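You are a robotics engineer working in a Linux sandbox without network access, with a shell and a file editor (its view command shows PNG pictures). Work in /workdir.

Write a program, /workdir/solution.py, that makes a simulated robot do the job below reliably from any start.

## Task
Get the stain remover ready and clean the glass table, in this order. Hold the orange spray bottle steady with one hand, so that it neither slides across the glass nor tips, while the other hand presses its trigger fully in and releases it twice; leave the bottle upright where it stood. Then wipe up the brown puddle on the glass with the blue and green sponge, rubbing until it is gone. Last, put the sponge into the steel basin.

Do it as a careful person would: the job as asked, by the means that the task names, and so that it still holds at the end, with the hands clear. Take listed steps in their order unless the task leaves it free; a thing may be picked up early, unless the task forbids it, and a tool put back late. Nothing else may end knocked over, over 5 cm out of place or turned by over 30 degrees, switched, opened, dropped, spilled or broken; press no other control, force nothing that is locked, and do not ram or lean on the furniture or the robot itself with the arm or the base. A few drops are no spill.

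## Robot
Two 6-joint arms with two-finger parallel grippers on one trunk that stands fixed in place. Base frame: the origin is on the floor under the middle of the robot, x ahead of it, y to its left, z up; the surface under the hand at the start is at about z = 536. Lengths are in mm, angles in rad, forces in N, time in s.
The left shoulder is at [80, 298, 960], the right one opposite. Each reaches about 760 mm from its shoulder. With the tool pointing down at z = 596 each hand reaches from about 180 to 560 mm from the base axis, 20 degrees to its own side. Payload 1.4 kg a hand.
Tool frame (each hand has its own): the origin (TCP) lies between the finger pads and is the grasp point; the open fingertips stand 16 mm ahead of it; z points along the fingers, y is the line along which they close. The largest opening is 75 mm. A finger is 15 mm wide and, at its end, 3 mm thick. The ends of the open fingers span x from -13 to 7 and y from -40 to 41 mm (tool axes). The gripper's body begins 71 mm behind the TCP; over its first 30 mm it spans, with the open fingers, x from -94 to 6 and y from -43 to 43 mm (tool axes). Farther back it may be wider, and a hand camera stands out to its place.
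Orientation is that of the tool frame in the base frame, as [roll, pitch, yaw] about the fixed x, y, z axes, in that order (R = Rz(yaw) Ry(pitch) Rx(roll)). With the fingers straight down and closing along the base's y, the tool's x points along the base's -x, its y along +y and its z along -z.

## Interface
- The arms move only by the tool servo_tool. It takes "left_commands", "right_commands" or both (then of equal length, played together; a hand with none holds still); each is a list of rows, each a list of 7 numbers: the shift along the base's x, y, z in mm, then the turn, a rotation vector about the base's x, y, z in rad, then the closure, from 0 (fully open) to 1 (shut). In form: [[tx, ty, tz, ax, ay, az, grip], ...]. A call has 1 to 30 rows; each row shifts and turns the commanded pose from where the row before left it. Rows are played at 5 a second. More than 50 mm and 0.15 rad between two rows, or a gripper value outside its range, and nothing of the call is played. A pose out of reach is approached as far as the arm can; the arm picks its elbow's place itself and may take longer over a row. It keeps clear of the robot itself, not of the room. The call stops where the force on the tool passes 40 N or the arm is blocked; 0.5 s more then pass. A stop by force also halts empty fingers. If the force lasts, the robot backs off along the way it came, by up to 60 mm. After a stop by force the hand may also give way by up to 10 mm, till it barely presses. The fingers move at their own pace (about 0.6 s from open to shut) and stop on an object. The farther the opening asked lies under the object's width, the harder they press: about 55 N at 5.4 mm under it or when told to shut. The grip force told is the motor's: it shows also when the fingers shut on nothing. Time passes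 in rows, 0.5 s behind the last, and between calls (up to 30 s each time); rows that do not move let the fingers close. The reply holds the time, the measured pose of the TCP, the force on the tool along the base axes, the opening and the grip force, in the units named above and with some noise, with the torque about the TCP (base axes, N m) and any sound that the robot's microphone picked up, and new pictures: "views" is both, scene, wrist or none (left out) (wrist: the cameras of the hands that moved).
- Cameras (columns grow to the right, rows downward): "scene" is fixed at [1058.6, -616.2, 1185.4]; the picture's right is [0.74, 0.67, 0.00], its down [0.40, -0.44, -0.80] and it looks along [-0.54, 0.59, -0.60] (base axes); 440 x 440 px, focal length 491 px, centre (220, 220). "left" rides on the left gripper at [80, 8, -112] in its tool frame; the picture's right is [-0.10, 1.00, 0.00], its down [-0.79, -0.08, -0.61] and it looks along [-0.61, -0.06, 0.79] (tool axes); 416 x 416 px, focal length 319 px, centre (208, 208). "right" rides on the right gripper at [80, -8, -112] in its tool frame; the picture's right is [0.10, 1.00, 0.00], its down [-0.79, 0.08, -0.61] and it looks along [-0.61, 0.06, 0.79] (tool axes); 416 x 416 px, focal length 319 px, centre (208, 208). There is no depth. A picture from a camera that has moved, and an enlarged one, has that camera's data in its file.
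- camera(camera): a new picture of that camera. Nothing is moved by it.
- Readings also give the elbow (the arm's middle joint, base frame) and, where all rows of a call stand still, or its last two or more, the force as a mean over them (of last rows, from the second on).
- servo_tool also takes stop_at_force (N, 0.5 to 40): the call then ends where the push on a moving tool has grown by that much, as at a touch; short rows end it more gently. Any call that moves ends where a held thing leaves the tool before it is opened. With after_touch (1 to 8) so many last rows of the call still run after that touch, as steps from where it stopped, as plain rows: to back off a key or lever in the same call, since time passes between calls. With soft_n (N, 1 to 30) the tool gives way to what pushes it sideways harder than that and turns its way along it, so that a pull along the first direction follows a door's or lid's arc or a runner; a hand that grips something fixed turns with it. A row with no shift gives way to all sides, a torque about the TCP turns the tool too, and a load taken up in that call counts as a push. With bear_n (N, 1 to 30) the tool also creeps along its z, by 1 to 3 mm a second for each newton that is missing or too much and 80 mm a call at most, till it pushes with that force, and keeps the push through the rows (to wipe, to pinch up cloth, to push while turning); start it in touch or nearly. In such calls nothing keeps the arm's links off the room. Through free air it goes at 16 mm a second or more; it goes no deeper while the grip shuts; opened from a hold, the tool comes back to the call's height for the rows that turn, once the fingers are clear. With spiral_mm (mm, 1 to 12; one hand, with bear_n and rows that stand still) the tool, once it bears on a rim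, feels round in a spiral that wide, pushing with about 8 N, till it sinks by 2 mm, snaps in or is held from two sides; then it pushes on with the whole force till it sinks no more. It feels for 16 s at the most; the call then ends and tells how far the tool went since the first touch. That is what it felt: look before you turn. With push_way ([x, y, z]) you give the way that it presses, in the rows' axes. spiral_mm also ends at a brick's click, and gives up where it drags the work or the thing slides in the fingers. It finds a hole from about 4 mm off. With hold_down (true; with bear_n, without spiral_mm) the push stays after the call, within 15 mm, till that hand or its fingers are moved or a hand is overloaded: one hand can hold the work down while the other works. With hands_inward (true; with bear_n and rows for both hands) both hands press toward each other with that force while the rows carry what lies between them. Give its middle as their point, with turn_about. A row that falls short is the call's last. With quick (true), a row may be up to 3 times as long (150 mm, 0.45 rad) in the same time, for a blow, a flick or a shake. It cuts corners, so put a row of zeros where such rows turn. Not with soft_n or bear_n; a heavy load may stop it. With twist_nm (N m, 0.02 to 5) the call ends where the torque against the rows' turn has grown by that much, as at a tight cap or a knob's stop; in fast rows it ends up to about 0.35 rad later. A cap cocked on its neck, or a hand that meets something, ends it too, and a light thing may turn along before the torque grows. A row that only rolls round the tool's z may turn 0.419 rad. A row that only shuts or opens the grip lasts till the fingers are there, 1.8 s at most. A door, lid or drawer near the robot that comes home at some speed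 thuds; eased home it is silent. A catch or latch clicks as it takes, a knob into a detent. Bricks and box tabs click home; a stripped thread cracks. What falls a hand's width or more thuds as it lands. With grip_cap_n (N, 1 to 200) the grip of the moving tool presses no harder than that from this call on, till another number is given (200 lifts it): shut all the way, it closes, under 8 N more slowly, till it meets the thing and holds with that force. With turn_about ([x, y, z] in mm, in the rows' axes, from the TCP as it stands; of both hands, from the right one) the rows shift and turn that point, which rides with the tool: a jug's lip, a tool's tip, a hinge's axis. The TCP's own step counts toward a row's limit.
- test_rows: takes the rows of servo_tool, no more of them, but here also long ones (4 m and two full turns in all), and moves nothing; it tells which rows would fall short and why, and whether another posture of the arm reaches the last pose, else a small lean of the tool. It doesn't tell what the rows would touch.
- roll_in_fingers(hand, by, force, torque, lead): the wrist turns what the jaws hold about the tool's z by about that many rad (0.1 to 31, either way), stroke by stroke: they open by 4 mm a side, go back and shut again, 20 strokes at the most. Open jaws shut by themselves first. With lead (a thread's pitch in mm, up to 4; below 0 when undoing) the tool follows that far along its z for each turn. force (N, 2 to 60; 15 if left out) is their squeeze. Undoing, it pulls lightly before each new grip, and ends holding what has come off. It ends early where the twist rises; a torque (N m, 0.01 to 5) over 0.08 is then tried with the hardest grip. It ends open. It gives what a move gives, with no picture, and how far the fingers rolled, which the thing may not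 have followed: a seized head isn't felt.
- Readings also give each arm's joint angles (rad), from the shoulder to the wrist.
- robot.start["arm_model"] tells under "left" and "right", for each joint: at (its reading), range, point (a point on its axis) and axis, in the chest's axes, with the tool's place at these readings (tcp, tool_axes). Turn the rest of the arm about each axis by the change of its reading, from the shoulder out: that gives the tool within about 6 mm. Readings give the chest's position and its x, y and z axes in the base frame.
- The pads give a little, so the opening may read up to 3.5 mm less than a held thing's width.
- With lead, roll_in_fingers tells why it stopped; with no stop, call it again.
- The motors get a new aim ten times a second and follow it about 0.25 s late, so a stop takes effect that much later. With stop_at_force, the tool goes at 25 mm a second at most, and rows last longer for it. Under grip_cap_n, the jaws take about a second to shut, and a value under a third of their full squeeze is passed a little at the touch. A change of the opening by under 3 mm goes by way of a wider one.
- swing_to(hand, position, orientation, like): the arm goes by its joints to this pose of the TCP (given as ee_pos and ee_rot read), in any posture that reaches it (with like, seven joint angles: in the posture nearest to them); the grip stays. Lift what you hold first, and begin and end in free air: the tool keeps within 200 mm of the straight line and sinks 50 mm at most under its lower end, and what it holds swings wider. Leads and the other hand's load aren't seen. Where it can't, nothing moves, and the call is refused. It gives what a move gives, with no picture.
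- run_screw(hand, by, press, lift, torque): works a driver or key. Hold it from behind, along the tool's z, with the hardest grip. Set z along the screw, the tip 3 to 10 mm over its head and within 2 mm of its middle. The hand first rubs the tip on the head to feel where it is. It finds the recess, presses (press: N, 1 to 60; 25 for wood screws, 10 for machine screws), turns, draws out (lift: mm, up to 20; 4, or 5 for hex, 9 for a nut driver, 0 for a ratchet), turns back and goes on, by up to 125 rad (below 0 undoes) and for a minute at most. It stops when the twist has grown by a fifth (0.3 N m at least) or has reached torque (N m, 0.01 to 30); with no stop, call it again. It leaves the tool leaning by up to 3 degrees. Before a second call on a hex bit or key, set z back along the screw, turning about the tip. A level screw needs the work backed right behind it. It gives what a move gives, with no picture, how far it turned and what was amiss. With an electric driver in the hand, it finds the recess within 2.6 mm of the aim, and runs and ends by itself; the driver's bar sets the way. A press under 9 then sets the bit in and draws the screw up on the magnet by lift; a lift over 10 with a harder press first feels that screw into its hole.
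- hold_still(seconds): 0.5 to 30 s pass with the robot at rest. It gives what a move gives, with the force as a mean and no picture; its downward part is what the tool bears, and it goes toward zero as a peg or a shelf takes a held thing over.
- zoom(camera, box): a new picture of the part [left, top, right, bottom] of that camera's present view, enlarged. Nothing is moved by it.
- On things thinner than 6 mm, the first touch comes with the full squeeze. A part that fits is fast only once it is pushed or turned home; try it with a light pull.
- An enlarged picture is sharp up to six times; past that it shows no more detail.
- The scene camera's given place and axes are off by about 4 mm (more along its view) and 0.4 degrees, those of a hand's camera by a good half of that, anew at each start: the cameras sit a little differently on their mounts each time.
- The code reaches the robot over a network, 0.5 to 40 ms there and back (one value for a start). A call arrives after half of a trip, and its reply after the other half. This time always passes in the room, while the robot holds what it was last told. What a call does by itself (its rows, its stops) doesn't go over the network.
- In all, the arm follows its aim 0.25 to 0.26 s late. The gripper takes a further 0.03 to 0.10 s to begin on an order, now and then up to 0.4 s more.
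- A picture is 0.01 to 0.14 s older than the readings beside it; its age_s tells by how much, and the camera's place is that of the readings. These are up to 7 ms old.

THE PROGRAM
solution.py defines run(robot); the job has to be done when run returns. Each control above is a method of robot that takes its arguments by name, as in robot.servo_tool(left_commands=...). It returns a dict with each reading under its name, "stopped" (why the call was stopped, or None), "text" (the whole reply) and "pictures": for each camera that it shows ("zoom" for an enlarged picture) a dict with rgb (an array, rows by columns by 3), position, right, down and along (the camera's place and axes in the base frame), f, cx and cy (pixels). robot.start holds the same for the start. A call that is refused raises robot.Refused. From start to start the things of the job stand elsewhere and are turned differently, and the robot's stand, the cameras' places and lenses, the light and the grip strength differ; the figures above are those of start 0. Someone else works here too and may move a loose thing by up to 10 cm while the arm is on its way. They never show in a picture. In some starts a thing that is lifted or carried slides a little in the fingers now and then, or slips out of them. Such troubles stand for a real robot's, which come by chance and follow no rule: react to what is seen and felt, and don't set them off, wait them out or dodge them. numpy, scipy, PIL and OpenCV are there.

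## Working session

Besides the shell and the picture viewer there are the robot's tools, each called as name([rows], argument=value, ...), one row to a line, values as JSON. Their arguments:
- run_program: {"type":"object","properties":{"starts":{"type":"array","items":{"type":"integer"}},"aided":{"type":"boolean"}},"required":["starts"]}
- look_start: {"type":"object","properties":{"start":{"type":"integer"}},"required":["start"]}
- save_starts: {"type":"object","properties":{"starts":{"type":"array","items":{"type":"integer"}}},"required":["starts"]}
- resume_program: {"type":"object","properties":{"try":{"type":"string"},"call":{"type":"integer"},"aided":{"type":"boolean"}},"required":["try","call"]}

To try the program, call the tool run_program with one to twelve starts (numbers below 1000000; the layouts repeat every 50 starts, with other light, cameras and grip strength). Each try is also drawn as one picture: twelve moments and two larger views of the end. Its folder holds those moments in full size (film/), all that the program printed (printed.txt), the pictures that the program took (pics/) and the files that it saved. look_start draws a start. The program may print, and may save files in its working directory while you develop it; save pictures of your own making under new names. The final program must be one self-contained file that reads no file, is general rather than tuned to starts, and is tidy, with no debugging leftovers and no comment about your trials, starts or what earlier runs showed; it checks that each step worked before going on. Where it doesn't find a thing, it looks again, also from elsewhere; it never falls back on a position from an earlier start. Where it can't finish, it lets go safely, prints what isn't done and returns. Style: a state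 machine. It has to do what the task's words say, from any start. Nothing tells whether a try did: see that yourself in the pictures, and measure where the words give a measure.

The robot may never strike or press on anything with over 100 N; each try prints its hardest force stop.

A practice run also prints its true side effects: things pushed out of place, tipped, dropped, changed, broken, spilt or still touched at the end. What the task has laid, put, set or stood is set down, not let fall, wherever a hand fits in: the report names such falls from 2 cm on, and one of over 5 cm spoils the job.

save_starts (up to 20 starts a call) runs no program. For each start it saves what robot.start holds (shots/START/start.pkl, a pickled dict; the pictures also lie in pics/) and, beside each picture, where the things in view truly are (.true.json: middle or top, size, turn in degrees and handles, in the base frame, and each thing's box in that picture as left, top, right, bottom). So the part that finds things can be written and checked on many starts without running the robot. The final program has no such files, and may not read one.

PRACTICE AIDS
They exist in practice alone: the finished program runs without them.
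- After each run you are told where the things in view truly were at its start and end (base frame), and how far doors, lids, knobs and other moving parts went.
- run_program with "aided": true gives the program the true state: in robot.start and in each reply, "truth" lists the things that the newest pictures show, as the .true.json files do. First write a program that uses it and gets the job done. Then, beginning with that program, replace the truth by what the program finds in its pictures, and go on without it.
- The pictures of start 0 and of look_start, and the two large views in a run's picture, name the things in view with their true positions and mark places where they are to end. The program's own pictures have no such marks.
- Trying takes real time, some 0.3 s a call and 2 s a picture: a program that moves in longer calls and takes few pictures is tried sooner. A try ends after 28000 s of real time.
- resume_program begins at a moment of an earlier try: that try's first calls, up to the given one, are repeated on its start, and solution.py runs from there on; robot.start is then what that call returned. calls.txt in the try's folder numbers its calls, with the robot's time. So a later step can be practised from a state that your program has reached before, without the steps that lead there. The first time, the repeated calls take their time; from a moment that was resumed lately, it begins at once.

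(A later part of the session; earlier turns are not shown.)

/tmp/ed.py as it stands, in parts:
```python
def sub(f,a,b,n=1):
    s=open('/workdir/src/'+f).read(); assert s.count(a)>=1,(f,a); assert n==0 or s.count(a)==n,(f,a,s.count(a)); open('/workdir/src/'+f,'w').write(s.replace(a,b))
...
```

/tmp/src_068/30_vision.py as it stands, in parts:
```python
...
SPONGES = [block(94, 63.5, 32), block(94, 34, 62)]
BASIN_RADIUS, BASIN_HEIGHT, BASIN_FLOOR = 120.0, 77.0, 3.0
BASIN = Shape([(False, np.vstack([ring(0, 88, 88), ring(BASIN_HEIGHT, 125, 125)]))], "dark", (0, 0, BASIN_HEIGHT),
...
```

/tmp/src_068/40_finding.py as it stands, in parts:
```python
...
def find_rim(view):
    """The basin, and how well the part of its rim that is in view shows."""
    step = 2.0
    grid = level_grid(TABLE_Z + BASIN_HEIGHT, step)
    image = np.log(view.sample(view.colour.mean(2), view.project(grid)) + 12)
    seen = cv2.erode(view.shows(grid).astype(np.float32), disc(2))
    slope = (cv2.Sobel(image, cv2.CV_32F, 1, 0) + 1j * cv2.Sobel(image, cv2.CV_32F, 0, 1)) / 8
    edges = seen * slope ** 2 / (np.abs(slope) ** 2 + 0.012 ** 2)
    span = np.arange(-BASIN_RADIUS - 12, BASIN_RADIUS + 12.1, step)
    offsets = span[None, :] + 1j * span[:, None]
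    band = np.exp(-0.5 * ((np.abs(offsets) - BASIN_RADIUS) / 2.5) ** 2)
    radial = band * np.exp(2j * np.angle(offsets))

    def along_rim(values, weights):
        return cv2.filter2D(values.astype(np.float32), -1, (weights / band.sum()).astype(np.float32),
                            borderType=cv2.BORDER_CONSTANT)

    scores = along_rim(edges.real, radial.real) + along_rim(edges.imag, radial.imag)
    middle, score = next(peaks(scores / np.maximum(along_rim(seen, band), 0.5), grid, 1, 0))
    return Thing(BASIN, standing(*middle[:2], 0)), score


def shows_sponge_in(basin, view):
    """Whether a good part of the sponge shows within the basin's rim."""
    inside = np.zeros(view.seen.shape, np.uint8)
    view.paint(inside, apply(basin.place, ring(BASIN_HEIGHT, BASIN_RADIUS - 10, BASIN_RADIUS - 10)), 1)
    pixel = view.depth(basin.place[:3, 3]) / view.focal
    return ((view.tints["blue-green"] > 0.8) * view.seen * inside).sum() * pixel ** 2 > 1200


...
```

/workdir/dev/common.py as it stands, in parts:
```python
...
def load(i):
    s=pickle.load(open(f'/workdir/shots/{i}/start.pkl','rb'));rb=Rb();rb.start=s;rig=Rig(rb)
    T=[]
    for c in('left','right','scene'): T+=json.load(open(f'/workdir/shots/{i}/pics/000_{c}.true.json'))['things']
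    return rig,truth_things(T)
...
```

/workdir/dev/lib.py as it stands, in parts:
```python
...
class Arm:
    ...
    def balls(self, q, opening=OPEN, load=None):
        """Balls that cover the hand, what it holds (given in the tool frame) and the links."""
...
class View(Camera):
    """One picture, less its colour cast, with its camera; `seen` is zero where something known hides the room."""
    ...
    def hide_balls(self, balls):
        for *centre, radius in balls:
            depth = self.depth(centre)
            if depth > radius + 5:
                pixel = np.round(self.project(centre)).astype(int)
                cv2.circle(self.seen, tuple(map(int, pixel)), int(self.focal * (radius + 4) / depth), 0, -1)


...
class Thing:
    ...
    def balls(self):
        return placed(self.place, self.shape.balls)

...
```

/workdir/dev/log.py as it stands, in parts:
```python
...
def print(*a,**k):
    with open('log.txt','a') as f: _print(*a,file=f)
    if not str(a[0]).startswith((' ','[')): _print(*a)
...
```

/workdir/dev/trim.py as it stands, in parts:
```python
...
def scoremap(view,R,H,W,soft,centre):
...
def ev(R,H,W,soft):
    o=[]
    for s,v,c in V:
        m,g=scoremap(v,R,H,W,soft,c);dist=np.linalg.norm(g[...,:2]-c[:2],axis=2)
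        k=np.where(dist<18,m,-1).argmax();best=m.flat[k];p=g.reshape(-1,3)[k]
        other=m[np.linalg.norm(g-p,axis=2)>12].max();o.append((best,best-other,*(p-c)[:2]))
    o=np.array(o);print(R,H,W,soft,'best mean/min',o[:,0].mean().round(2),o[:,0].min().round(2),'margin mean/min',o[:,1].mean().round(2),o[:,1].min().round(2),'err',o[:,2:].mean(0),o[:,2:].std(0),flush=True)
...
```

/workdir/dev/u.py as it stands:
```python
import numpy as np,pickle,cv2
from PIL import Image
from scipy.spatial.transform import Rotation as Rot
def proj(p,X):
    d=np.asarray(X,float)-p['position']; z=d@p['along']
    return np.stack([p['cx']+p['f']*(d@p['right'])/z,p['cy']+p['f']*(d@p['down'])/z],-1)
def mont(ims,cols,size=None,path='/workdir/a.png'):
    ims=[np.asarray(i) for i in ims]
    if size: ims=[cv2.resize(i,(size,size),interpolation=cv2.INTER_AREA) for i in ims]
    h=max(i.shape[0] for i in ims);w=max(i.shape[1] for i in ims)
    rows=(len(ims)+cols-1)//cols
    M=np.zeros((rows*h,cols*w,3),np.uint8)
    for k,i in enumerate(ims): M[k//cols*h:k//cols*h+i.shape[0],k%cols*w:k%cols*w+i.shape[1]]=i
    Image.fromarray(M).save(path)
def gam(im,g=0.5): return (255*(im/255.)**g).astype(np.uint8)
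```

```bash
cd /workdir; cat src/70_job.py; cat build.sh; cat dev/log.py
```

```text
# --------------------------------------------------------------------------- the job

class State(enum.Enum):
    SURVEY = "finding the things"
    AIM = "bringing both hands to the bottle"
    HOLD = "taking hold of the bottle"
    PINCH = "reaching for the trigger"
    PUMP = "working the trigger"
    RELEASE = "letting go of the bottle"
    FIND_PUDDLE = "finding the puddle"
    PICK = "picking up the sponge"
    WIPE = "wiping"
    HAND_OVER = "setting the sponge down for the other hand"
    INSPECT = "looking for remains"
    STOW = "putting the sponge into the basin"
    VERIFY = "checking the result"
    DONE = "done"


class Job:
    """Each state checks its own work and names the next. After a setback the hands let go and survey anew."""

    PRESSES, MOST_WIPES, MOST_VISITS, MOST_SETBACKS = 2, 5, 20, 5

    def __init__(self, robot):
        self.rig = Rig(robot)
        self.scout = Scout(self.rig)
        self.retreats, self.attempts = {}, {}
        self.holder = self.presser = self.hold = self.pinch = self.bottle_seen = None
        self.carrier = self.picked_at = self.region = self.stains = None
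        self.presses = self.wipes = 0
        self.bottle_stayed, self.rubbed, self.stowed = True, False, False

    def run(self):
        steps = {State.SURVEY: self.survey, State.AIM: self.aim, State.HOLD: self.take_hold,
                 State.PINCH: self.reach_trigger, State.PUMP: self.pump, State.RELEASE: self.release,
                 State.FIND_PUDDLE: self.find_puddle, State.PICK: self.pick, State.WIPE: self.wipe,
                 State.HAND_OVER: self.hand_over, State.INSPECT: self.inspect, State.STOW: self.stow,
                 State.VERIFY: self.verify}
        state, visits, setbacks = State.SURVEY, collections.Counter(), collections.Counter()
        while state is not State.DONE and visits[state] < self.MOST_VISITS and setbacks[state] < self.MOST_SETBACKS:
            visits[state] += 1
            try:
                state = steps[state]()
            except Setback as setback:
                print(f"Setback while {state.value}: {setback}")
                setbacks[state] += 1
                self.recover()
                state = State.SURVEY
        self.let_go()
        self.report()

    def recover(self):
        """Notes the grasps that were tried, so that others come first next time, and takes the hands away."""
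        for hand in [*self.attempts]:
            hand.tried.append(self.attempts.pop(hand))
        with contextlib.suppress(Setback):
            self.scout.glance()
        self.let_go()

    def report(self):
        aims = {"the trigger is not pressed twice": self.presses == self.PRESSES,
                "the bottle has not stayed in its place": self.bottle_stayed,
                "the puddle is not gone": self.stains is not None and not len(self.stains),
                "the sponge is not in the basin": self.stowed}
        missed = [text for text, met in aims.items() if not met]
        print("Not done: " + "; ".join(missed) + "." if missed else "The job is done.")

    # ---- moves that several states share

    def come_near(self, hand, thing, grasp, spared=()):
        """Brings the hand to where it sees the whole thing, clear of the spared balls, and corrects it by that.

        Tells whether the thing has kept its place; if the scene camera shows it elsewhere, that place is noted.
        """
        tool, obstacles = thing.place @ grasp.tool, self.scout.obstacles()
        self.attempts[hand] = tool
        crowd = np.vstack([obstacles, self.rig.other(hand).balls(), *spared])
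        ways = reachable(hand, viewpoints(hand, thing, tool), pose(), 0, OPEN, crowd, least_room=0.03, least_gap=4)
        hand.travel_to_first([way.grasp.tool for way in ways], obstacles)
        sighted = self.scout.sight_again(thing)
        if sighted and thing.offset(sighted.place) > 15:
            thing.place = sighted.place
            return False
        seen = hand.recognise(thing.shape, thing.place)
        if not sighted:
            self.check_place(hand, thing, seen, 35)
        hand.correct(seen, thing.place)
        return True

    def come_before(self, hand, tool):
        self.attempts[hand] = tool
        hand.travel(backed(tool, 55), self.scout.obstacles())

    def home_in(self, hand, thing, grasp, standoffs, leeway):
        """Steers the open hand onto the grasp by its camera, and gives the place at which it sees the thing."""
        tool = thing.place @ grasp.tool
        self.come_before(hand, tool)
        self.retreats[hand] = -55 * tool[:3, 2]
        seen = hand.recognise(thing.shape, thing.place)
        self.check_place(hand, thing, seen, 18)
        for standoff in (*standoffs, 0):
            hand.glide(backed(seen @ grasp.tool, standoff), 8, tolerance=1.0 + 0.02 * standoff)
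            seen = hand.recognise(thing.shape, seen, roughly=False)
        return hand.settle(thing.shape, seen, grasp.tool, leeway)

    def set_down(self, hand, tool):
        """Lowers the sponge till it bears at this tool pose, opens the hand and lifts that clear."""
        shape, grasp = hand.load.shape, hand.load.grasp
        hand.glide(raised(tool, 10))
        hand.glide(raised(tool, -4), 4, touching=True)
        self.scout.sponge = Thing(shape, tool @ np.linalg.inv(grasp))
        self.back_off(hand)
        self.scout.park(hand)

    def back_off(self, hand):
        """Opens the hand and draws it back from what it is at."""
        hand.load = None
        if hand in self.retreats:
            retreat = self.retreats.pop(hand)
            hand.rest()
            hand.set_jaws(OPEN)
            hand.withdraw(retreat)

    def let_go(self):
        """Sets down what is held and takes the hands away, the one that came last first; parks the upper first."""
        for hand in [*reversed(self.retreats)]:
            with contextlib.suppress(Setback):
                if hand.load and hand.holds():
                    hand.withdraw(20 * UP)
                    hand.travel(raised(self.picked_at, LIFT), self.scout.obstacles())
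                    self.set_down(hand, self.picked_at)
            with contextlib.suppress(Setback):
                if hand.load and hand.holds():
                    hand.glide(raised(hand.tool, self.picked_at[2, 3] - hand.tool[2, 3]), 4, touching=True)
            with contextlib.suppress(Setback):
                self.back_off(hand)
        for hand in 2 * sorted(self.rig.hands, key=lambda hand: -apply(hand.tool, Arm.WRIST)[2]):
            with contextlib.suppress(Setback):
                self.scout.park(hand)

    def check_place(self, hand, thing, seen, leeway):
        """Checks that the hand sees the thing near its place; with each attempt the arm itself may be farther off."""
        if thing.offset(levelled(seen, hand.tool[:3, 3])) > leeway + 4 * len(hand.tried):
            raise Setback("the thing has been moved")

    def check_grip(self, hand):
        if not hand.holds():
            raise Setback(f"the sponge is not in the {hand.name} hand")

    # ---- states

    def survey(self):
        for hand in self.rig.hands:
            self.scout.park(hand)
        self.scout.find_bottle()
        self.scout.find_basin()
        self.scout.find_sponge()
        if self.presses < self.PRESSES:
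            return State.AIM
        return State.FIND_PUDDLE if self.region is None else State.INSPECT if self.rubbed else State.PICK

    def aim(self):
        """Shares out the work and brings both hands near, the pressing one first, since the other may bar its way."""
        self.let_go()
        bottle, obstacles = self.scout.bottle, self.scout.obstacles(but=self.scout.bottle)
        plans = [(holder, presser, *plan) for holder, presser in itertools.permutations(self.rig.hands)
                 for plan in plan_pumping(holder, presser, bottle.place, obstacles)]
        if not plans:
            raise Setback("the hands do not both reach the bottle")
        self.holder, self.presser, self.hold, self.pinch, _ = max(plans, key=last)
        way_in = (bottle.place @ self.hold.grasp.tool)[:3, 2]
        approach = [self.hold.balls - [*back * way_in, 0] for back in (0, 35, 70)]
        for hand, grasp, spared in ((self.presser, self.pinch, approach), (self.holder, self.hold.grasp, [])):
            if not self.come_near(hand, bottle, grasp, spared):
                return State.AIM
        return State.HOLD

    def take_hold(self):
        """Refines the plan for the arms as they truly lie, grips the spray head and presses the bottle down."""
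        hand, bottle, waiting = self.holder, self.scout.bottle, self.presser.balls()
        plans = plan_pumping(hand, self.presser, bottle.place, self.scout.obstacles(but=bottle))
        plans = [(hold, pinch, score - 3 * angle(hold.grasp.tool, self.hold.grasp.tool) -
                  3 * angle(pinch.tool, self.pinch.tool))
                 for hold, pinch, score in plans if gaps(hold.balls, waiting).min() > 10]
        self.hold, self.pinch, _ = max(plans, key=last, default=(self.hold, self.pinch, 0))
        hand.correct(self.home_in(hand, bottle, self.hold.grasp, (40,), HOLD_LEEWAY), bottle.place)
        hand.rest()
        hand.set_jaws(0, force=50)
        self.check_hold()
        hand.bear_down(bottle.middle, 12)
        del self.attempts[hand]
        return State.PINCH

    def check_hold(self):
        if abs(self.holder.opening - HEAD_WIDTH) > 4 or self.holder.squeeze < 10:
            raise Setback("the bottle is not held by its head")

    def choose_pinch(self):
        """The best pinch for the arms as they truly lie, which the pressing hand's camera tells anew."""
        hand, bottle = self.presser, self.scout.bottle
        hand.correct(hand.recognise(BOTTLE, bottle.place), bottle.place)
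        hold = replace(self.hold, balls=self.holder.balls(), read=self.holder.arm.balls(self.holder.q, HEAD_WIDTH))
        options = teamed(hold, pinches_beside(hand, bottle.place, self.scout.obstacles(but=bottle)))
        options.sort(key=lambda option: 3 * angle(option[0].tool, self.pinch.tool) - last(option))
        return next((pinch for pinch, _ in options[:20] if hand.can_enter(bottle.place @ pinch.tool)), self.pinch)

    def reach_trigger(self):
        """Puts the fingers round trigger and neck. The wrist's play differs by posture, so it chooses twice."""
        hand, bottle = self.presser, self.scout.bottle
        self.pinch = self.choose_pinch()
        self.come_before(hand, bottle.place @ self.pinch.tool)
        self.pinch = self.choose_pinch()
        self.bottle_seen = self.home_in(hand, bottle, self.pinch, (40, 22), PINCH_LEEWAY)
        return State.PUMP

    def work_trigger(self, widths, spans):
        """Takes the fingers through these widths, and the hand along as the spans over neck and trigger ask.

        The hand is aimed a little high, since the slanting trigger pushes it down.
        """
        hand, pinch = self.presser, self.pinch
        tools = [shifted(pinch.tool, (span - pinch.released) / 2 * pinch.across + 1.5 * UP) for span in spans]
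        hand.follow([hand.joints_for(self.bottle_seen @ tool) for tool in tools],
                    [closure_for(width) for width in widths], touching=True, lead=0.9, grip_cap_n=28)

    def squeeze_trigger(self):
        """Shuts the fingers in steps of over 3 mm, since the jaws reach a nearer width by way of a wider one.

        They squeeze hard only if they stop early, since that makes them slide down the trigger.
        """
        hand, pinch = self.presser, self.pinch
        hand.set_jaws(pinch.released + 6)
        widths = np.append(np.arange(pinch.released + 1, 34, -5), 30)
        self.work_trigger(widths, np.clip(widths + 1.5, pinch.pressed - 1, pinch.released))
        if hand.opening > pinch.pressed + 0.5:
            hand.set_jaws(30, force=55)

    def ease_trigger(self):
        """Opens the fingers with the hand ahead of them, or the trigger's spring would push the bottle along.

        They pause at the released width, at which the rear finger still keeps the neck in its place.
        """
        pinch = self.pinch
        travel = (pinch.released - pinch.pressed) * np.array([1, 2, 3, 3, 3, 3, 3]) / 3
        spans = np.minimum(pinch.pressed + travel + 4.5, pinch.released + 2)
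        self.work_trigger([30, 30, *self.presser.opening + travel, OPEN],
                          [pinch.pressed + 1, pinch.pressed + 1, *spans, spans[-1]])

    def pump(self):
        hand, pinch = self.presser, self.pinch
        self.check_hold()
        self.squeeze_trigger()
        if hand.opening < 33:
            hand.rest()
            hand.withdraw(self.retreats.pop(hand))
            hand.set_jaws(OPEN)
            raise Setback("the fingers have slipped past the trigger")
        fully_in = hand.squeeze > 18 and hand.opening < pinch.pressed + 3
        self.presses += fully_in
        self.ease_trigger()
        if not fully_in:
            raise Setback("the trigger did not go fully in")
        if hand.opening < pinch.released + 4:
            raise Setback("the trigger is not released")
        if self.presses == self.PRESSES:
            return State.RELEASE
        seen = hand.recognise(BOTTLE, self.bottle_seen, roughly=False)
        self.bottle_seen = hand.settle(BOTTLE, seen, pinch.tool, PINCH_LEEWAY)
        return State.PUMP

    def release(self):
        self.back_off(self.presser)
        self.back_off(self.holder)
        stood = self.scout.bottle.place
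        seen = self.holder.recognise(BOTTLE, stood)
        self.bottle_stayed = distance(seen, stood) < 15 and angle(seen, stood) < 0.2
        self.let_go()
        return State.FIND_PUDDLE if self.bottle_stayed else State.SURVEY

    def find_puddle(self):
        self.region, self.stains = self.scout.find_puddle()
        return State.PICK

    def plan_wipe(self, hand, load, points):
        margin = max(24 - 4 * self.wipes, 10)
        return plan_wipe(hand, load, points, self.scout.obstacles(but=self.scout.sponge), margin)

    def plan_stowing(self, hand, load):
        return plan_stowing(hand, load, self.scout.basin, self.scout.obstacles(but=self.scout.sponge))

    def pick(self):
        sponge, obstacles = self.scout.sponge, self.scout.obstacles(but=self.scout.sponge)
        if len(self.stains) and self.wipes < self.MOST_WIPES:
            then, use = State.WIPE, functools.partial(self.plan_wipe, points=self.stains[::4])
        else:
            then, use = State.STOW, self.plan_stowing
        plan = plan_pick(self.rig.hands, sponge, obstacles, use)
        if not plan:
            self.wipes += then is State.WIPE
            then, plan = State.HAND_OVER, plan_pick(self.rig.hands, sponge, obstacles, lambda hand, load: [0])
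        if not plan:
            if not len(self.stains) and self.scout.sponge_is_in_basin():
                return State.VERIFY
            raise Setback("no hand reaches the sponge")
        hand, grasp, _ = plan
        self.scout.park(self.rig.other(hand))
        if not self.come_near(hand, sponge, grasp) or hand.room(sponge.place @ grasp.tool) < 0.03:
            return State.PICK
        seen = self.home_in(hand, sponge, grasp, (35,), SPONGE_LEEWAY)
        hand.rest()
        hand.level_on(seen)
        self.carrier, self.picked_at, self.retreats[hand] = hand, hand.tool, 70 * UP
        hand.set_jaws(held_width(sponge.shape), force=18)
        hand.load, self.scout.sponge = grasp.load, None
        hand.withdraw(LIFT * UP)
        self.check_grip(hand)
        return then

    def wipe(self):
        hand, points = self.carrier, self.stains
        self.scout.glance()
        depth = min(7 + 3 * self.wipes, 14)
        for _ in range(3):
            plan = self.plan_wipe(hand, hand.load, points) if len(points) else None
            if not plan or not plan[1].any():
                break
            tools, covered, _ = plan
            hand.travel(raised(tools[0], LIFT), self.scout.obstacles())
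            hand.glide(raised(tools[0], 8))
            hand.glide(raised(tools[0], -depth), 4, touching=True)
            hand.follow([hand.joints_for(aim) for aim in pressed_down(hand.arm, tools, depth)], touching=True)
            hand.glide(raised(tools[-1], LIFT))
            self.check_grip(hand)
            points = points[~covered]
        self.wipes, self.rubbed = self.wipes + 1, True
        return State.HAND_OVER

    def hand_over(self):
        giver, scout = self.carrier, self.scout
        taker, obstacles = self.rig.other(giver), scout.obstacles()
        takings = list(sponge_grasps(giver.load.shape, leans=[0]))
        takings = [replace(grasp, merit=grasp.merit + last(plan)) for grasp in takings
                   if (plan := self.plan_stowing(taker, grasp.load))] or takings
        wet = Stains.GRID[self.region]
        ground = np.vstack([wet, apply(scout.basin.place, ring(0, 60, 60)), scout.bottle.place[:3, 3],
                            self.picked_at[:3, 3]])
        places = plan_handover(giver, taker, takings, ground, wet, obstacles)
        above = giver.travel_to_first([raised(place @ giver.load.grasp, LIFT) for place in places], obstacles)
        self.check_grip(giver)
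        self.set_down(giver, raised(above, -LIFT))
        scout.find_sponge()
        return State.INSPECT

    def inspect(self):
        self.stains, self.rubbed = self.scout.find_remains(self.region), False
        return State.PICK

    def stow(self):
        hand, scout = self.carrier, self.scout
        basin = scout.basin
        plan = self.plan_stowing(hand, hand.load)
        if not plan:
            raise Setback(f"the {hand.name} hand does not reach into the basin")
        hand.travel(raised(plan[0], OVER_RIM), scout.obstacles())
        self.check_grip(hand)
        scout.glance()
        if distance(scout.basin.place, basin.place) > 15:
            return State.STOW
        self.retreats[hand] = OVER_RIM * UP
        self.set_down(hand, plan[0])
        return State.VERIFY

    def verify(self):
        self.scout.glance()
        self.stowed = self.scout.sponge_is_in_basin()
        if not self.stowed:
            raise Setback("the sponge does not show in the basin")
        return State.DONE


def run(robot):
    Job(robot).run()
#!/bin/bash
cd /workdir; cat "$@" > solution.py; python3 -m py_compile solution.py


# ---- DEV LOGGING
import time as _t
np.set_printoptions(suppress=True,precision=1,linewidth=220)
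_T={};_N=[0];_TRACK=[False];_print=print;_LOG=[]
def print(*a,**k):
    with open('log.txt','a') as f: _print(*a,file=f)
    if not str(a[0]).startswith((' ','[')): _print(*a)
def _truth():
    T=_T;o={}
    if 'small spray bottle' in T:
        b=T['small spray bottle'];B=standing(*b['centre'][:2],np.radians(b['yaw']+180));o['bottle']=shifted(B,-8.3*B[:3,0])
    if 'sponge' in T:
        k=np.array(T['sponge']['corners']);e=max((k[1]-k[0],k[2]-k[1]),key=lambda e:np.linalg.norm(e[:2]));o['sponge']=raised(standing(*T['sponge']['centre'][:2],np.arctan2(e[1],e[0])),T['sponge']['centre'][2]-552)
    if 'steel basin' in T: o['basin']=standing(*T['steel basin']['centre'][:2],0)
    return o
_call=Rig.call
def call(self,control,**a):
    _N[0]+=1
    r=_call(self,control,**a)
    for t in r.get('truth') or []: _T[t['name']]=t
    if r.get('stopped'): print('   ! call',_N[0],r['stopped'][:150])
    for l in r['text'].split('\n'):
        if 'short' in l or (a.get('bear_n') and not re.match(r'(left|right)_|chest|time|\w+ joints',l)): print('   ! text',_N[0],control,l[:220])
    if _TRACK[0] and control=='servo_tool' and self.robot.start.get('truth'):
        h=self.left if 'left_commands' in a else self.right
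        if _TRACK[0](h):
            for t in self.robot.camera(camera=h.name).get('truth') or []: _T[t['name']]=t
            b=_T['small spray bottle'];n=h.name
            print(f"       ~{_N[0]} {n} rows{len(a[n+'_commands'])} B{b['centre']} {b['yaw']} {b['tilt']} trig{_T.get('small spray bottle trigger',{}).get('now')} open{h.opening} {h.squeeze} L{r['left_ee_pos']} {r['left_contact_force']} R{r['right_ee_pos']} {r['right_contact_force']}")
    if control=='servo_tool':
        for n in('left','right'):
            if n+'_commands' in a:
                rows=np.array(a[n+'_commands'])
                with open('moves.txt','a') as f: _print(_N[0],n,len(rows),'sum',rows[:,:3].sum(0),np.degrees(rows[:,3:6].sum(0)),'from',getattr(self,n).command[:3,3],'pos',r[n+'_ee_pos'],'rot',r[n+'_ee_rot'],'q',r[n+'_joint angles'],'F',r[n+'_contact_force'],r[n+'_opening'],r[n+'_grip_force'],r['stopped'] or '',file=f)
        if r.get('stopped') and 'left the tool' not in r['stopped']: self.robot.camera(camera='scene')
    if r.get('sound'): print('   ! sound',_N[0],r['sound'])
    return r
Rig.call=call
def _wrap(name):
    f=getattr(Job,name)
    def g(self,*a,**k):
        print(f"[{_N[0]}] t={self.rig.reading['time']:.0f} {name}",flush=True)
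        try: return f(self,*a,**k)
        finally:
            T=_truth();row=''
            for n in('bottle','basin','sponge'):
                th=getattr(self.scout,n)
                if th and n in T and name in('survey','release','hand_over','stow','verify','take_hold'): row+=f" {n} {th.place[:2,3]} err{(th.place-T[n])[:2,3]} {np.degrees((heading(th.place)-heading(T[n])+th.shape.period/2)%th.shape.period-th.shape.period/2):.0f}d"
            b=_T.get('small spray bottle')
            if b and name in('survey','take_hold','reach_trigger','pump','release','wipe','verify'): row+=f" B{b['centre']} {b['yaw']} {b['tilt']}"
            if name=='take_hold' and self.holder: row+=f" holder {self.holder.name} {self.holder.opening} {self.holder.squeeze}"
            if name in('find_puddle','inspect') and self.stains is not None: row+=f" stains {len(self.stains)*4} {self.stains.mean(0) if len(self.stains) else ''}"
            if name in('pick','wipe') and self.carrier: row+=f" {self.carrier.name} {self.carrier.opening} {self.carrier.squeeze} shift{self.carrier.shift} twist{np.degrees(Rotation.from_matrix(self.carrier.twist).as_rotvec())}"
            if row: print('  ',row)
    setattr(Job,name,g)
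for n in 'survey aim take_hold reach_trigger pump release find_puddle pick wipe hand_over inspect stow verify'.split(): _wrap(n)
import pickle as _pk
_fit=fit_shape;_F=[];_R=[]
def fit_shape(*a,**k):
    r=_fit(*a,**k)
    if a[0].girths: _F.append((r,a[0],a[1]))
    return r
_rec=Hand.recognise
def recognise(self,shape,guess,view=None,roughly=True):
    _F.clear()
    try: return _rec(self,shape,guess,view,roughly)
    finally:
        if _F:
            (p,f),sh,v=max(_F,key=lambda r:r[0][1]);T=_truth().get('bottle' if shape is BOTTLE else 'sponge')
            print(f"     [{_N[0]}] see {self.name} {shape.tint} {[round(r[0][1],2) for r in _F]} c{cover(sh,v,p):.2f} d{apply(p,sh.middle)-apply(guess,sh.middle)} r{np.degrees(turn_between(guess,p))} rel{(np.linalg.inv(p)@self.tool)[:3,3]} sh{self.shift} tw{np.degrees(Rotation.from_matrix(self.twist).as_rotvec())}")
            _pk.dump(dict(colour=v.colour.astype(np.uint8),seen=v.seen>0,place=v.place,focal=v.focal,centre=v.centre,guess=guess,fit=p,score=f,tint=shape.tint,roughly=roughly,tool=self.tool,reported=self.reported,q=self.q,truth=T,hand=self.name),open(f'see_{_N[0]:03d}.pkl','wb'))
Hand.recognise=recognise
_fot=fit_on_table
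def fit_on_table(shape,view,spot):
    r=_fot(shape,view,spot);print(f"     [{_N[0]}] fit {shape.tint} {shape.size[2]:.0f} {'scene' if view.fixed else 'hand'} {r[0].place[:2,3]} {r[1]:.2f}");return r
_fr=find_rim
def find_rim(view):
    r=_fr(view);print(f"     [{_N[0]}] rim {r[0].place[:2,3]} {r[1]:.2f}");return r
_wt=Job.work_trigger
def work_trigger(self,*w):
    _wt(self,*w)
    if self.rig.robot.start.get('truth') and not _TRACK[0]: self.rig.call('camera',camera='scene')
    print('     trigger',self.presser.opening,self.presser.squeeze,round(self.pinch.released,1),round(self.pinch.pressed,1),_T.get('small spray bottle trigger',{}).get('now'),_T.get('small spray bottle',{}).get('centre'))
Job.work_trigger=work_trigger
_lo=Scout.look_over
def look_over(self,p):
    print('     lookout for',len(p),'points');return _lo(self,p)
Scout.look_over=look_over
_sj=Hand.set_jaws
def set_jaws(self,o,force=None):
    tr=getattr(self,'_rel',None)
    _sj(self,o,force)
Hand.set_jaws=set_jaws
_sd=Job.set_down
def set_down(self,hand,tool):
    g=hand.load.grasp;P=tool@np.linalg.inv(g)
    if self.rig.robot.start.get('truth'):
        self.rig.call('camera',camera=hand.name);print('     held sponge: believed',apply(hand.tool@np.linalg.inv(g),(0,0,16)),'true',_T['sponge']['centre'])
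    print('     set down at',apply(P,(0,0,16)),'tip',round(np.degrees(np.arccos(min(1,P[2,2])))),'gap',round(gaps(hand.arm.balls(hand.arm.solve(tool)[0]),self.scout.basin.balls).min()))
    _sd(self,hand,tool)
Job.set_down=set_down
_pw=Job.plan_wipe
def _plan_wipe(self,hand,load,points):
    r=_pw(self,hand,load,points)
    if hand.load and r: print('     wipe plan',len(points),'covered',round(r[1].mean(),3),'rows',len(r[0]))
    return r
Job.plan_wipe=_plan_wipe

def _desc(p):
    a=p.across*(1,-np.sign(p.tool[1,2]),1);z=p.tool[:3,2]*(1,-np.sign(p.tool[1,2]),1)
    M=np.column_stack([a,-z,np.cross(a,-z)]);r,sl,sw=Rotation.from_matrix(M).as_euler('yxz',degrees=True);r,sw=-r,-sw
    m=-45/(p.merit+abs(r)/12+(sw/15)**2+abs(sl)/30)
    return f"({np.sign(p.tool[2,0]):+.0f},{sl:3.0f},{sw:3.0f},{r:3.0f}) m{m:4.1f}"
_hi=Job.home_in
def home_in(self,hand,thing,grasp,*a,**k):
    T=thing.place@grasp.tool
    print('     home',hand.name,grasp.tool[:3,3],'z',grasp.tool[:3,2].round(2).tolist(),_desc(grasp) if isinstance(grasp,Pinch) else '',f"room{hand.room(T):.2f} gap{gaps(hand.arm.balls(hand.arm.solve(T)[0]),self.rig.other(hand).balls()).min():.0f}")
    seen=_hi(self,hand,thing,grasp,*a,**k)
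    print('     miss',apply(np.linalg.inv(seen@grasp.tool),hand.tool[:3,3]),np.degrees(turn_between(seen@grasp.tool,hand.tool)))
    return seen
Job.home_in=home_in
_fo=Hand.follow
def follow(self,path,closures=None,touching=False,**k):
    if not(self.load and touching and len(path)>12 and self.rig.robot.start.get('truth') and _WIPETRACK): return _fo(self,path,closures,touching,**k)
    for i in range(0,len(path),4):
        _fo(self,path[i:i+4],None,True,**k);self.rig.look(_truth()['bottle'][:3,3]+140*UP,170)
        P=self.tool@np.linalg.inv(self.load.grasp);T=_truth();b=_T['small spray bottle']
        sb=Thing(self.load.shape,T['sponge']);d=cdist(apply(T['sponge'],np.vstack([ring(10,47,31.7,8,64)])),apply(T['bottle'],ring(10,40.8,25.9,2.6,64))).min()
        e=T['sponge'][:3,3]-P[:3,3]
        print(f"       wipe err base{e} own{P[:3,:3].T@e} yaw{np.degrees((heading(T['sponge'])-heading(P)+np.pi/2)%np.pi-np.pi/2):.0f} dist {d:.0f} [{_N[0]}] handgap {(g:=gaps(placed(T['bottle'],BOTTLE.balls),np.delete(self.balls(),range(26,26+len(self.load.balls)),0)+[*e,0])).min():.0f}#{g.argmin()} B{b['centre']} {b['yaw']} F{self.rig.reading[self.name+'_contact_force']}")
Hand.follow=follow
_WIPETRACK=False
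```

```bash
cd /workdir/dev; cat ../src/[0-9]* > lib.py; cat > trim2.py <<'E'
from trim import *
for R,W,soft in ((123,1.5,.018),(123,1.5,.024),(122.5,1.5,.018),(123.5,1.5,.018),(123,2,.018)): ev(R,77,W,soft)
# negatives: best score away from the basin in the full scene pictures, and positives there
for R,W,soft in ((120,2.5,.012),(123,1.5,.018),(123,2,.018)):
    o=[]
    for s in range(30):
        if s not in L:
            if not os.path.exists(f'/workdir/shots/{s}'): continue
            L[s]=load(s)
        rig,th=L[s];c=th['basin'].place[:3,3]
        v=View(rig.robot.start['pictures']['scene'],1.0,True)
        for h in rig.hands: v.hide_balls(h.balls()+[0,0,0,6])
        best=-1;neg=-1
        for cx in (350,700):
            for cy in (-350,0,350):
                m,g=scoremap(v,R,77,W,soft,(cx,cy));d=np.linalg.norm(g[...,:2]-c[:2],axis=2)
                best=max(best,np.where(d<18,m,-1).max());neg=max(neg,np.where(d>40,m,-1).max())
        o.append((best,neg))
    o=np.array(o);print(R,W,soft,'pos',np.sort(o[:,0])[:5],'neg',np.sort(o[:,1])[-5:],'margin',np.sort(o[:,0]-o[:,1])[:4])
E
time python3 trim2.py
```

```text
108
123 77 1.5 0.018 best mean/min 0.81 0.53 margin mean/min 0.35 0.06 err [1.56 0.93] [6.03 6.03]
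123 77 1.5 0.024 best mean/min 0.8 0.5 margin mean/min 0.36 0.08 err [1.67 0.93] [6.03 6.03]
122.5 77 1.5 0.018 best mean/min 0.82 0.53 margin mean/min 0.35 0.05 err [1.3  0.76] [6.17 6.08]
123.5 77 1.5 0.018 best mean/min 0.8 0.5 margin mean/min 0.33 0.07 err [1.74 0.98] [6.02 6.1 ]
123 77 2 0.018 best mean/min 0.76 0.52 margin mean/min 0.31 0.06 err [1.5  0.87] [6.03 6.03]
120 2.5 0.012 pos [0.58 0.6  0.6  0.6  0.63] neg [0.54 0.56 0.58 0.58 0.59] margin [0.07 0.11 0.11 0.11]
123 1.5 0.018 pos [0.7  0.72 0.72 0.74 0.74] neg [0.5  0.52 0.53 0.53 0.58] margin [0.19 0.24 0.26 0.27]
123 2 0.018 pos [0.68 0.68 0.69 0.7  0.72] neg [0.5  0.51 0.52 0.53 0.56] margin [0.18 0.22 0.23 0.24]
real	1m7.345s
user	1m6.888s
sys	0m0.604s
```

```bash
cd /workdir; cat /tmp/ed.py; PYTHONPATH=/tmp python3 - <<'E'
from ed import sub
sub('30_vision.py','BASIN_FLOOR = 120.0,','BASIN_FLOOR = 123.0,')
sub('40_finding.py','np.abs(slope) ** 2 + 0.012 ** 2','np.abs(slope) ** 2 + 0.02 ** 2')
sub('40_finding.py','span = np.arange(-BASIN_RADIUS - 12, BASIN_RADIUS + 12.1, step)','span = step * np.arange(-66, 67)')
sub('40_finding.py','- BASIN_RADIUS) / 2.5) ** 2)','- BASIN_RADIUS) / 1.5) ** 2)')
sub('40_finding.py','BASIN_RADIUS - 10, BASIN_RADIUS - 10','BASIN_RADIUS - 12, BASIN_RADIUS - 12')
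E
grep -n "set down\|fall\|fell" runs/06[89]_start{406,456}/*.txt | head -20; ls runs/069_start456; cat runs/069_start456/log.txt | tail -30
```

```text
def sub(f,a,b,n=1):
    s=open('/workdir/src/'+f).read(); assert s.count(a)>=1,(f,a); assert n==0 or s.count(a)==n,(f,a,s.count(a)); open('/workdir/src/'+f,'w').write(s.replace(a,b))
def between(f,a,b,new):
    s=open('/workdir/src/'+f).read(); i=s.index(a); j=s.index(b,i); open('/workdir/src/'+f,'w').write(s[:i]+new+s[j:])
runs/068_start406/log.txt:58:     set down at [425.  40. 552.] tip 0 gap 217
runs/068_start406/log.txt:76:     set down at [ 714.9 -259.3  588.5] tip 35 gap 14
runs/069_start456/log.txt:57:     set down at [425.  40. 552.] tip 0 gap 208
runs/069_start456/log.txt:92:     set down at [ 707.8 -267.7  590.8] tip 40 gap 14
calls.txt
film
film.png
log.txt
moves.txt
pics
printed.txt
see_015.pkl
see_020.pkl
see_023.pkl
see_027.pkl
see_034.pkl
see_038.pkl
see_042.pkl
see_046.pkl
see_050.pkl
see_053.pkl
see_056.pkl
see_058.pkl
see_062.pkl
see_066.pkl
see_076.pkl
see_088.pkl
see_091.pkl
see_093.pkl
see_097.pkl
see_127.pkl
see_133.pkl
see_142.pkl
see_145.pkl
see_147.pkl
see_149.pkl
solution.py
[129] t=182 inspect
     lookout for 67 points
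     [133] see left orange [0.82, 0.82] c0.71 d[ 5.5 -5.6  5.9] r[-0.6 -1.7 -0.1] rel[-164.5 -230.   303.9] sh[-4.1  1.8 -3. ] tw[ 0.3 -2.   2.4]
    stains 0 
[135] t=189 pick
     [139] fit blue-green 32 scene [918.  87.] 0.39
     [140] fit blue-green 32 scene [906.1  28.6] 0.37
     [141] fit blue-green 32 scene [845.3 209.7] 0.26
     [142] see right blue-green [0.92, 0.92] c0.85 d[-3.8 -1.7  0.6] r[-0.4  0.2  0.2] rel[-52.5  -1.7 122.7] sh[-11.4   1.   -1.7] tw[-0.5 -1.7 -1.7]
     home right [ 9.5  0.  22.4] z [0.34, 0.0, -0.94]  room0.25 gap245
     [145] see right blue-green [0.94, 0.94] c0.88 d[-2.6  1.2  0.4] r[-0.6 -0.1  0.1] rel[-8.6 -3.4 74.4] sh[-8.1  2.1 -2.7] tw[-0.1 -1.8 -2. ]
     [147] see right blue-green [0.94] c0.89 d[-0.7  0.2  0.1] r[-0.1 -0.   0.1] rel[-3.5 -0.2 55.4] sh[-8.1  2.1 -2.7] tw[-0.1 -1.8 -2. ]
     [149] see right blue-green [0.95] c0.89 d[-0.4  0.1 -0.2] r[ 0.1 -0.2  0. ] rel[ 9.9 -0.3 23.5] sh[-8.1  2.1 -2.7] tw[-0.1 -1.8 -2. ]
     miss [-0.7 -0.3 -0.9] [0.  0.1 0.4]
   ! call 152 stopped in row 3 (right hand): the held thing left the tool; the commanded pose is now the measured one
    right 38.1 7.6 shift[-8.1  2.1 -2.9] twist[ 0.4 -1.5 -2. ]
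[153] t=210 stow
     [157] fit orange 224 scene [555.4   6.1] 0.88
     [157] rim [ 734. -244.] 0.55
     [158] rim [ 742. -266.] 0.52
[158] t=216 stow
     [162] fit orange 224 scene [555.3   6.2] 0.89
     [162] rim [ 736. -242.] 0.56
     [163] rim [ 740. -268.] 0.50
     set down at [ 707.8 -267.7  590.8] tip 40 gap 14
[170] t=233 verify
     [172] fit orange 224 scene [555.4   6.1] 0.88
     [172] rim [ 732. -246.] 0.56
     [173] rim [ 732. -246.] 0.49
The job is done.
```

```bash
cd /workdir/dev; cat ../src/[0-9]* > lib.py; cat common.py; cat tstow2.py; echo ------; cat tstow3.py
```

```text
from lib import *
from u import *
import pickle,json,time
np.set_printoptions(suppress=True,precision=0,linewidth=200)
class Rb: pass
def fakezoom(p,pt,half):
    v=View(p);c=v.project(pt);r=half*v.focal/v.depth(pt);k=220/r
    M=np.array([[k,0,220-k*(c[0]-.5)-.5],[0,k,220-k*(c[1]-.5)-.5]]);q=dict(p);q['rgb']=cv2.warpAffine(p['rgb'],M,(440,440),flags=cv2.INTER_CUBIC)
    q['f']=p['f']*k;q['cx']=220+k*(p['cx']-c[0]);q['cy']=220+k*(p['cy']-c[1]);return q
def truth_things(T):
    T={t['name']:t for t in T};o={}
    if 'small spray bottle' in T:
        b=T['small spray bottle'];B=standing(*b['centre'][:2],np.radians(b['yaw']+180));o['bottle']=Thing(BOTTLE,shifted(B,-8.3*B[:3,0]))
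    if 'sponge' in T:
        k=np.array(T['sponge']['corners']);e=max((k[1]-k[0],k[2]-k[1]),key=lambda e:np.linalg.norm(e[:2]));o['sponge']=Thing(SPONGES[0],standing(*T['sponge']['centre'][:2],np.arctan2(e[1],e[0])))
    if 'steel basin' in T: o['basin']=Thing(BASIN,standing(*T['steel basin']['centre'][:2],0))
    return o
def load(i):
    s=pickle.load(open(f'/workdir/shots/{i}/start.pkl','rb'));rb=Rb();rb.start=s;rig=Rig(rb)
    T=[]
    for c in('left','right','scene'): T+=json.load(open(f'/workdir/shots/{i}/pics/000_{c}.true.json'))['things']
    return rig,truth_things(T)
def pic(path):
    j=json.load(open(path[:-4]+'.json'));j['rgb']=np.array(Image.open(path).convert('RGB'));return j
def draw(rgb,v,shape,places):
    im=gam(np.asarray(rgb),.75).copy()
    for P,c in zip(places,((0,255,255),(255,0,255),(255,255,0))):
        for u in v.project(apply(P,outline(shape,v,P,3)[0])): cv2.circle(im,tuple(np.floor(u).astype(int).tolist()),0,c,-1)
    return im
from common import *
import lib,sys
np.set_printoptions(precision=1)
for i in (6,0,21,19,5,7):
  rig,th=load(i);h=rig.right
  for tw in (0,-4,4):
    h.twist=turn(np.radians(tw)*Y);h.shift=np.array([-4.,-10,-tw])
    obs=np.vstack([th['bottle'].balls,th['basin'].balls]);o=[]
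    for g in sponge_grasps(SPONGES[0],[0]):
        if g.tool[0,0]>0 or g.kind[0]>-10: continue
        p=plan_stowing(h,g.load,th['basin'],obs)
        if p: o.append((p[1]+g.merit,g,p))
    s,g,p=max(o,key=lambda x:x[0])
    P=p[0]@np.linalg.inv(g.load.grasp)
    print(i,tw,g.kind,'score',round(s,1),'mid',apply(P,(0,0,16))-th['basin'].place[:3,3],'tip',round(np.degrees(np.arccos(min(1,P[2,2])))),'room',round(h.room(p[0]),2),'gap',round(gaps(h.arm.balls(h.arm.solve(p[0])[0]),th['basin'].balls).min()))
------
from common import *
import lib,sys
np.set_printoptions(precision=1)
D=[]
for i in range(30):
    try: rig,th=load(i)
    except Exception as e: continue
    D.append((round(np.linalg.norm((th['basin'].place[:3,3]-rig.right.arm.root)[:2])),round(np.linalg.norm(th['basin'].place[:2,3])),i,*th['basin'].place[:2,3].tolist(),round(rig.right.arm.root[2])))
print(sorted(D)[::-1][:10])
rig,th=load(6);h=rig.right
for dx in (0,10,20,30,40,60):
  basin=Thing(BASIN,shifted(th['basin'].place,dx*X))
  for tw in (0,-4,4):
    h.twist=turn(np.radians(tw)*Y);h.shift=np.array([-4.,-10,-tw])
    obs=np.vstack([th['bottle'].balls,basin.balls]);o=[]
    for g in sponge_grasps(SPONGES[0],[0]):
        if g.tool[0,0]>0 or g.kind[0]>-10: continue
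        p=plan_stowing(h,g.load,basin,obs)
        if p: o.append((p[1]+g.merit,g,p))
    if not o: print(dx,tw,None);continue
    s,g,p=max(o,key=lambda x:x[0])
    P=p[0]@np.linalg.inv(g.load.grasp)
    print(dx,tw,g.kind,'score',round(s,1),'mid',apply(P,(0,0,16))-basin.place[:3,3],'tip',round(np.degrees(np.arccos(min(1,P[2,2])))),'room',round(h.room(p[0]),2),'gap',round(gaps(h.arm.balls(h.arm.solve(p[0])[0]),basin.balls).min()))
```

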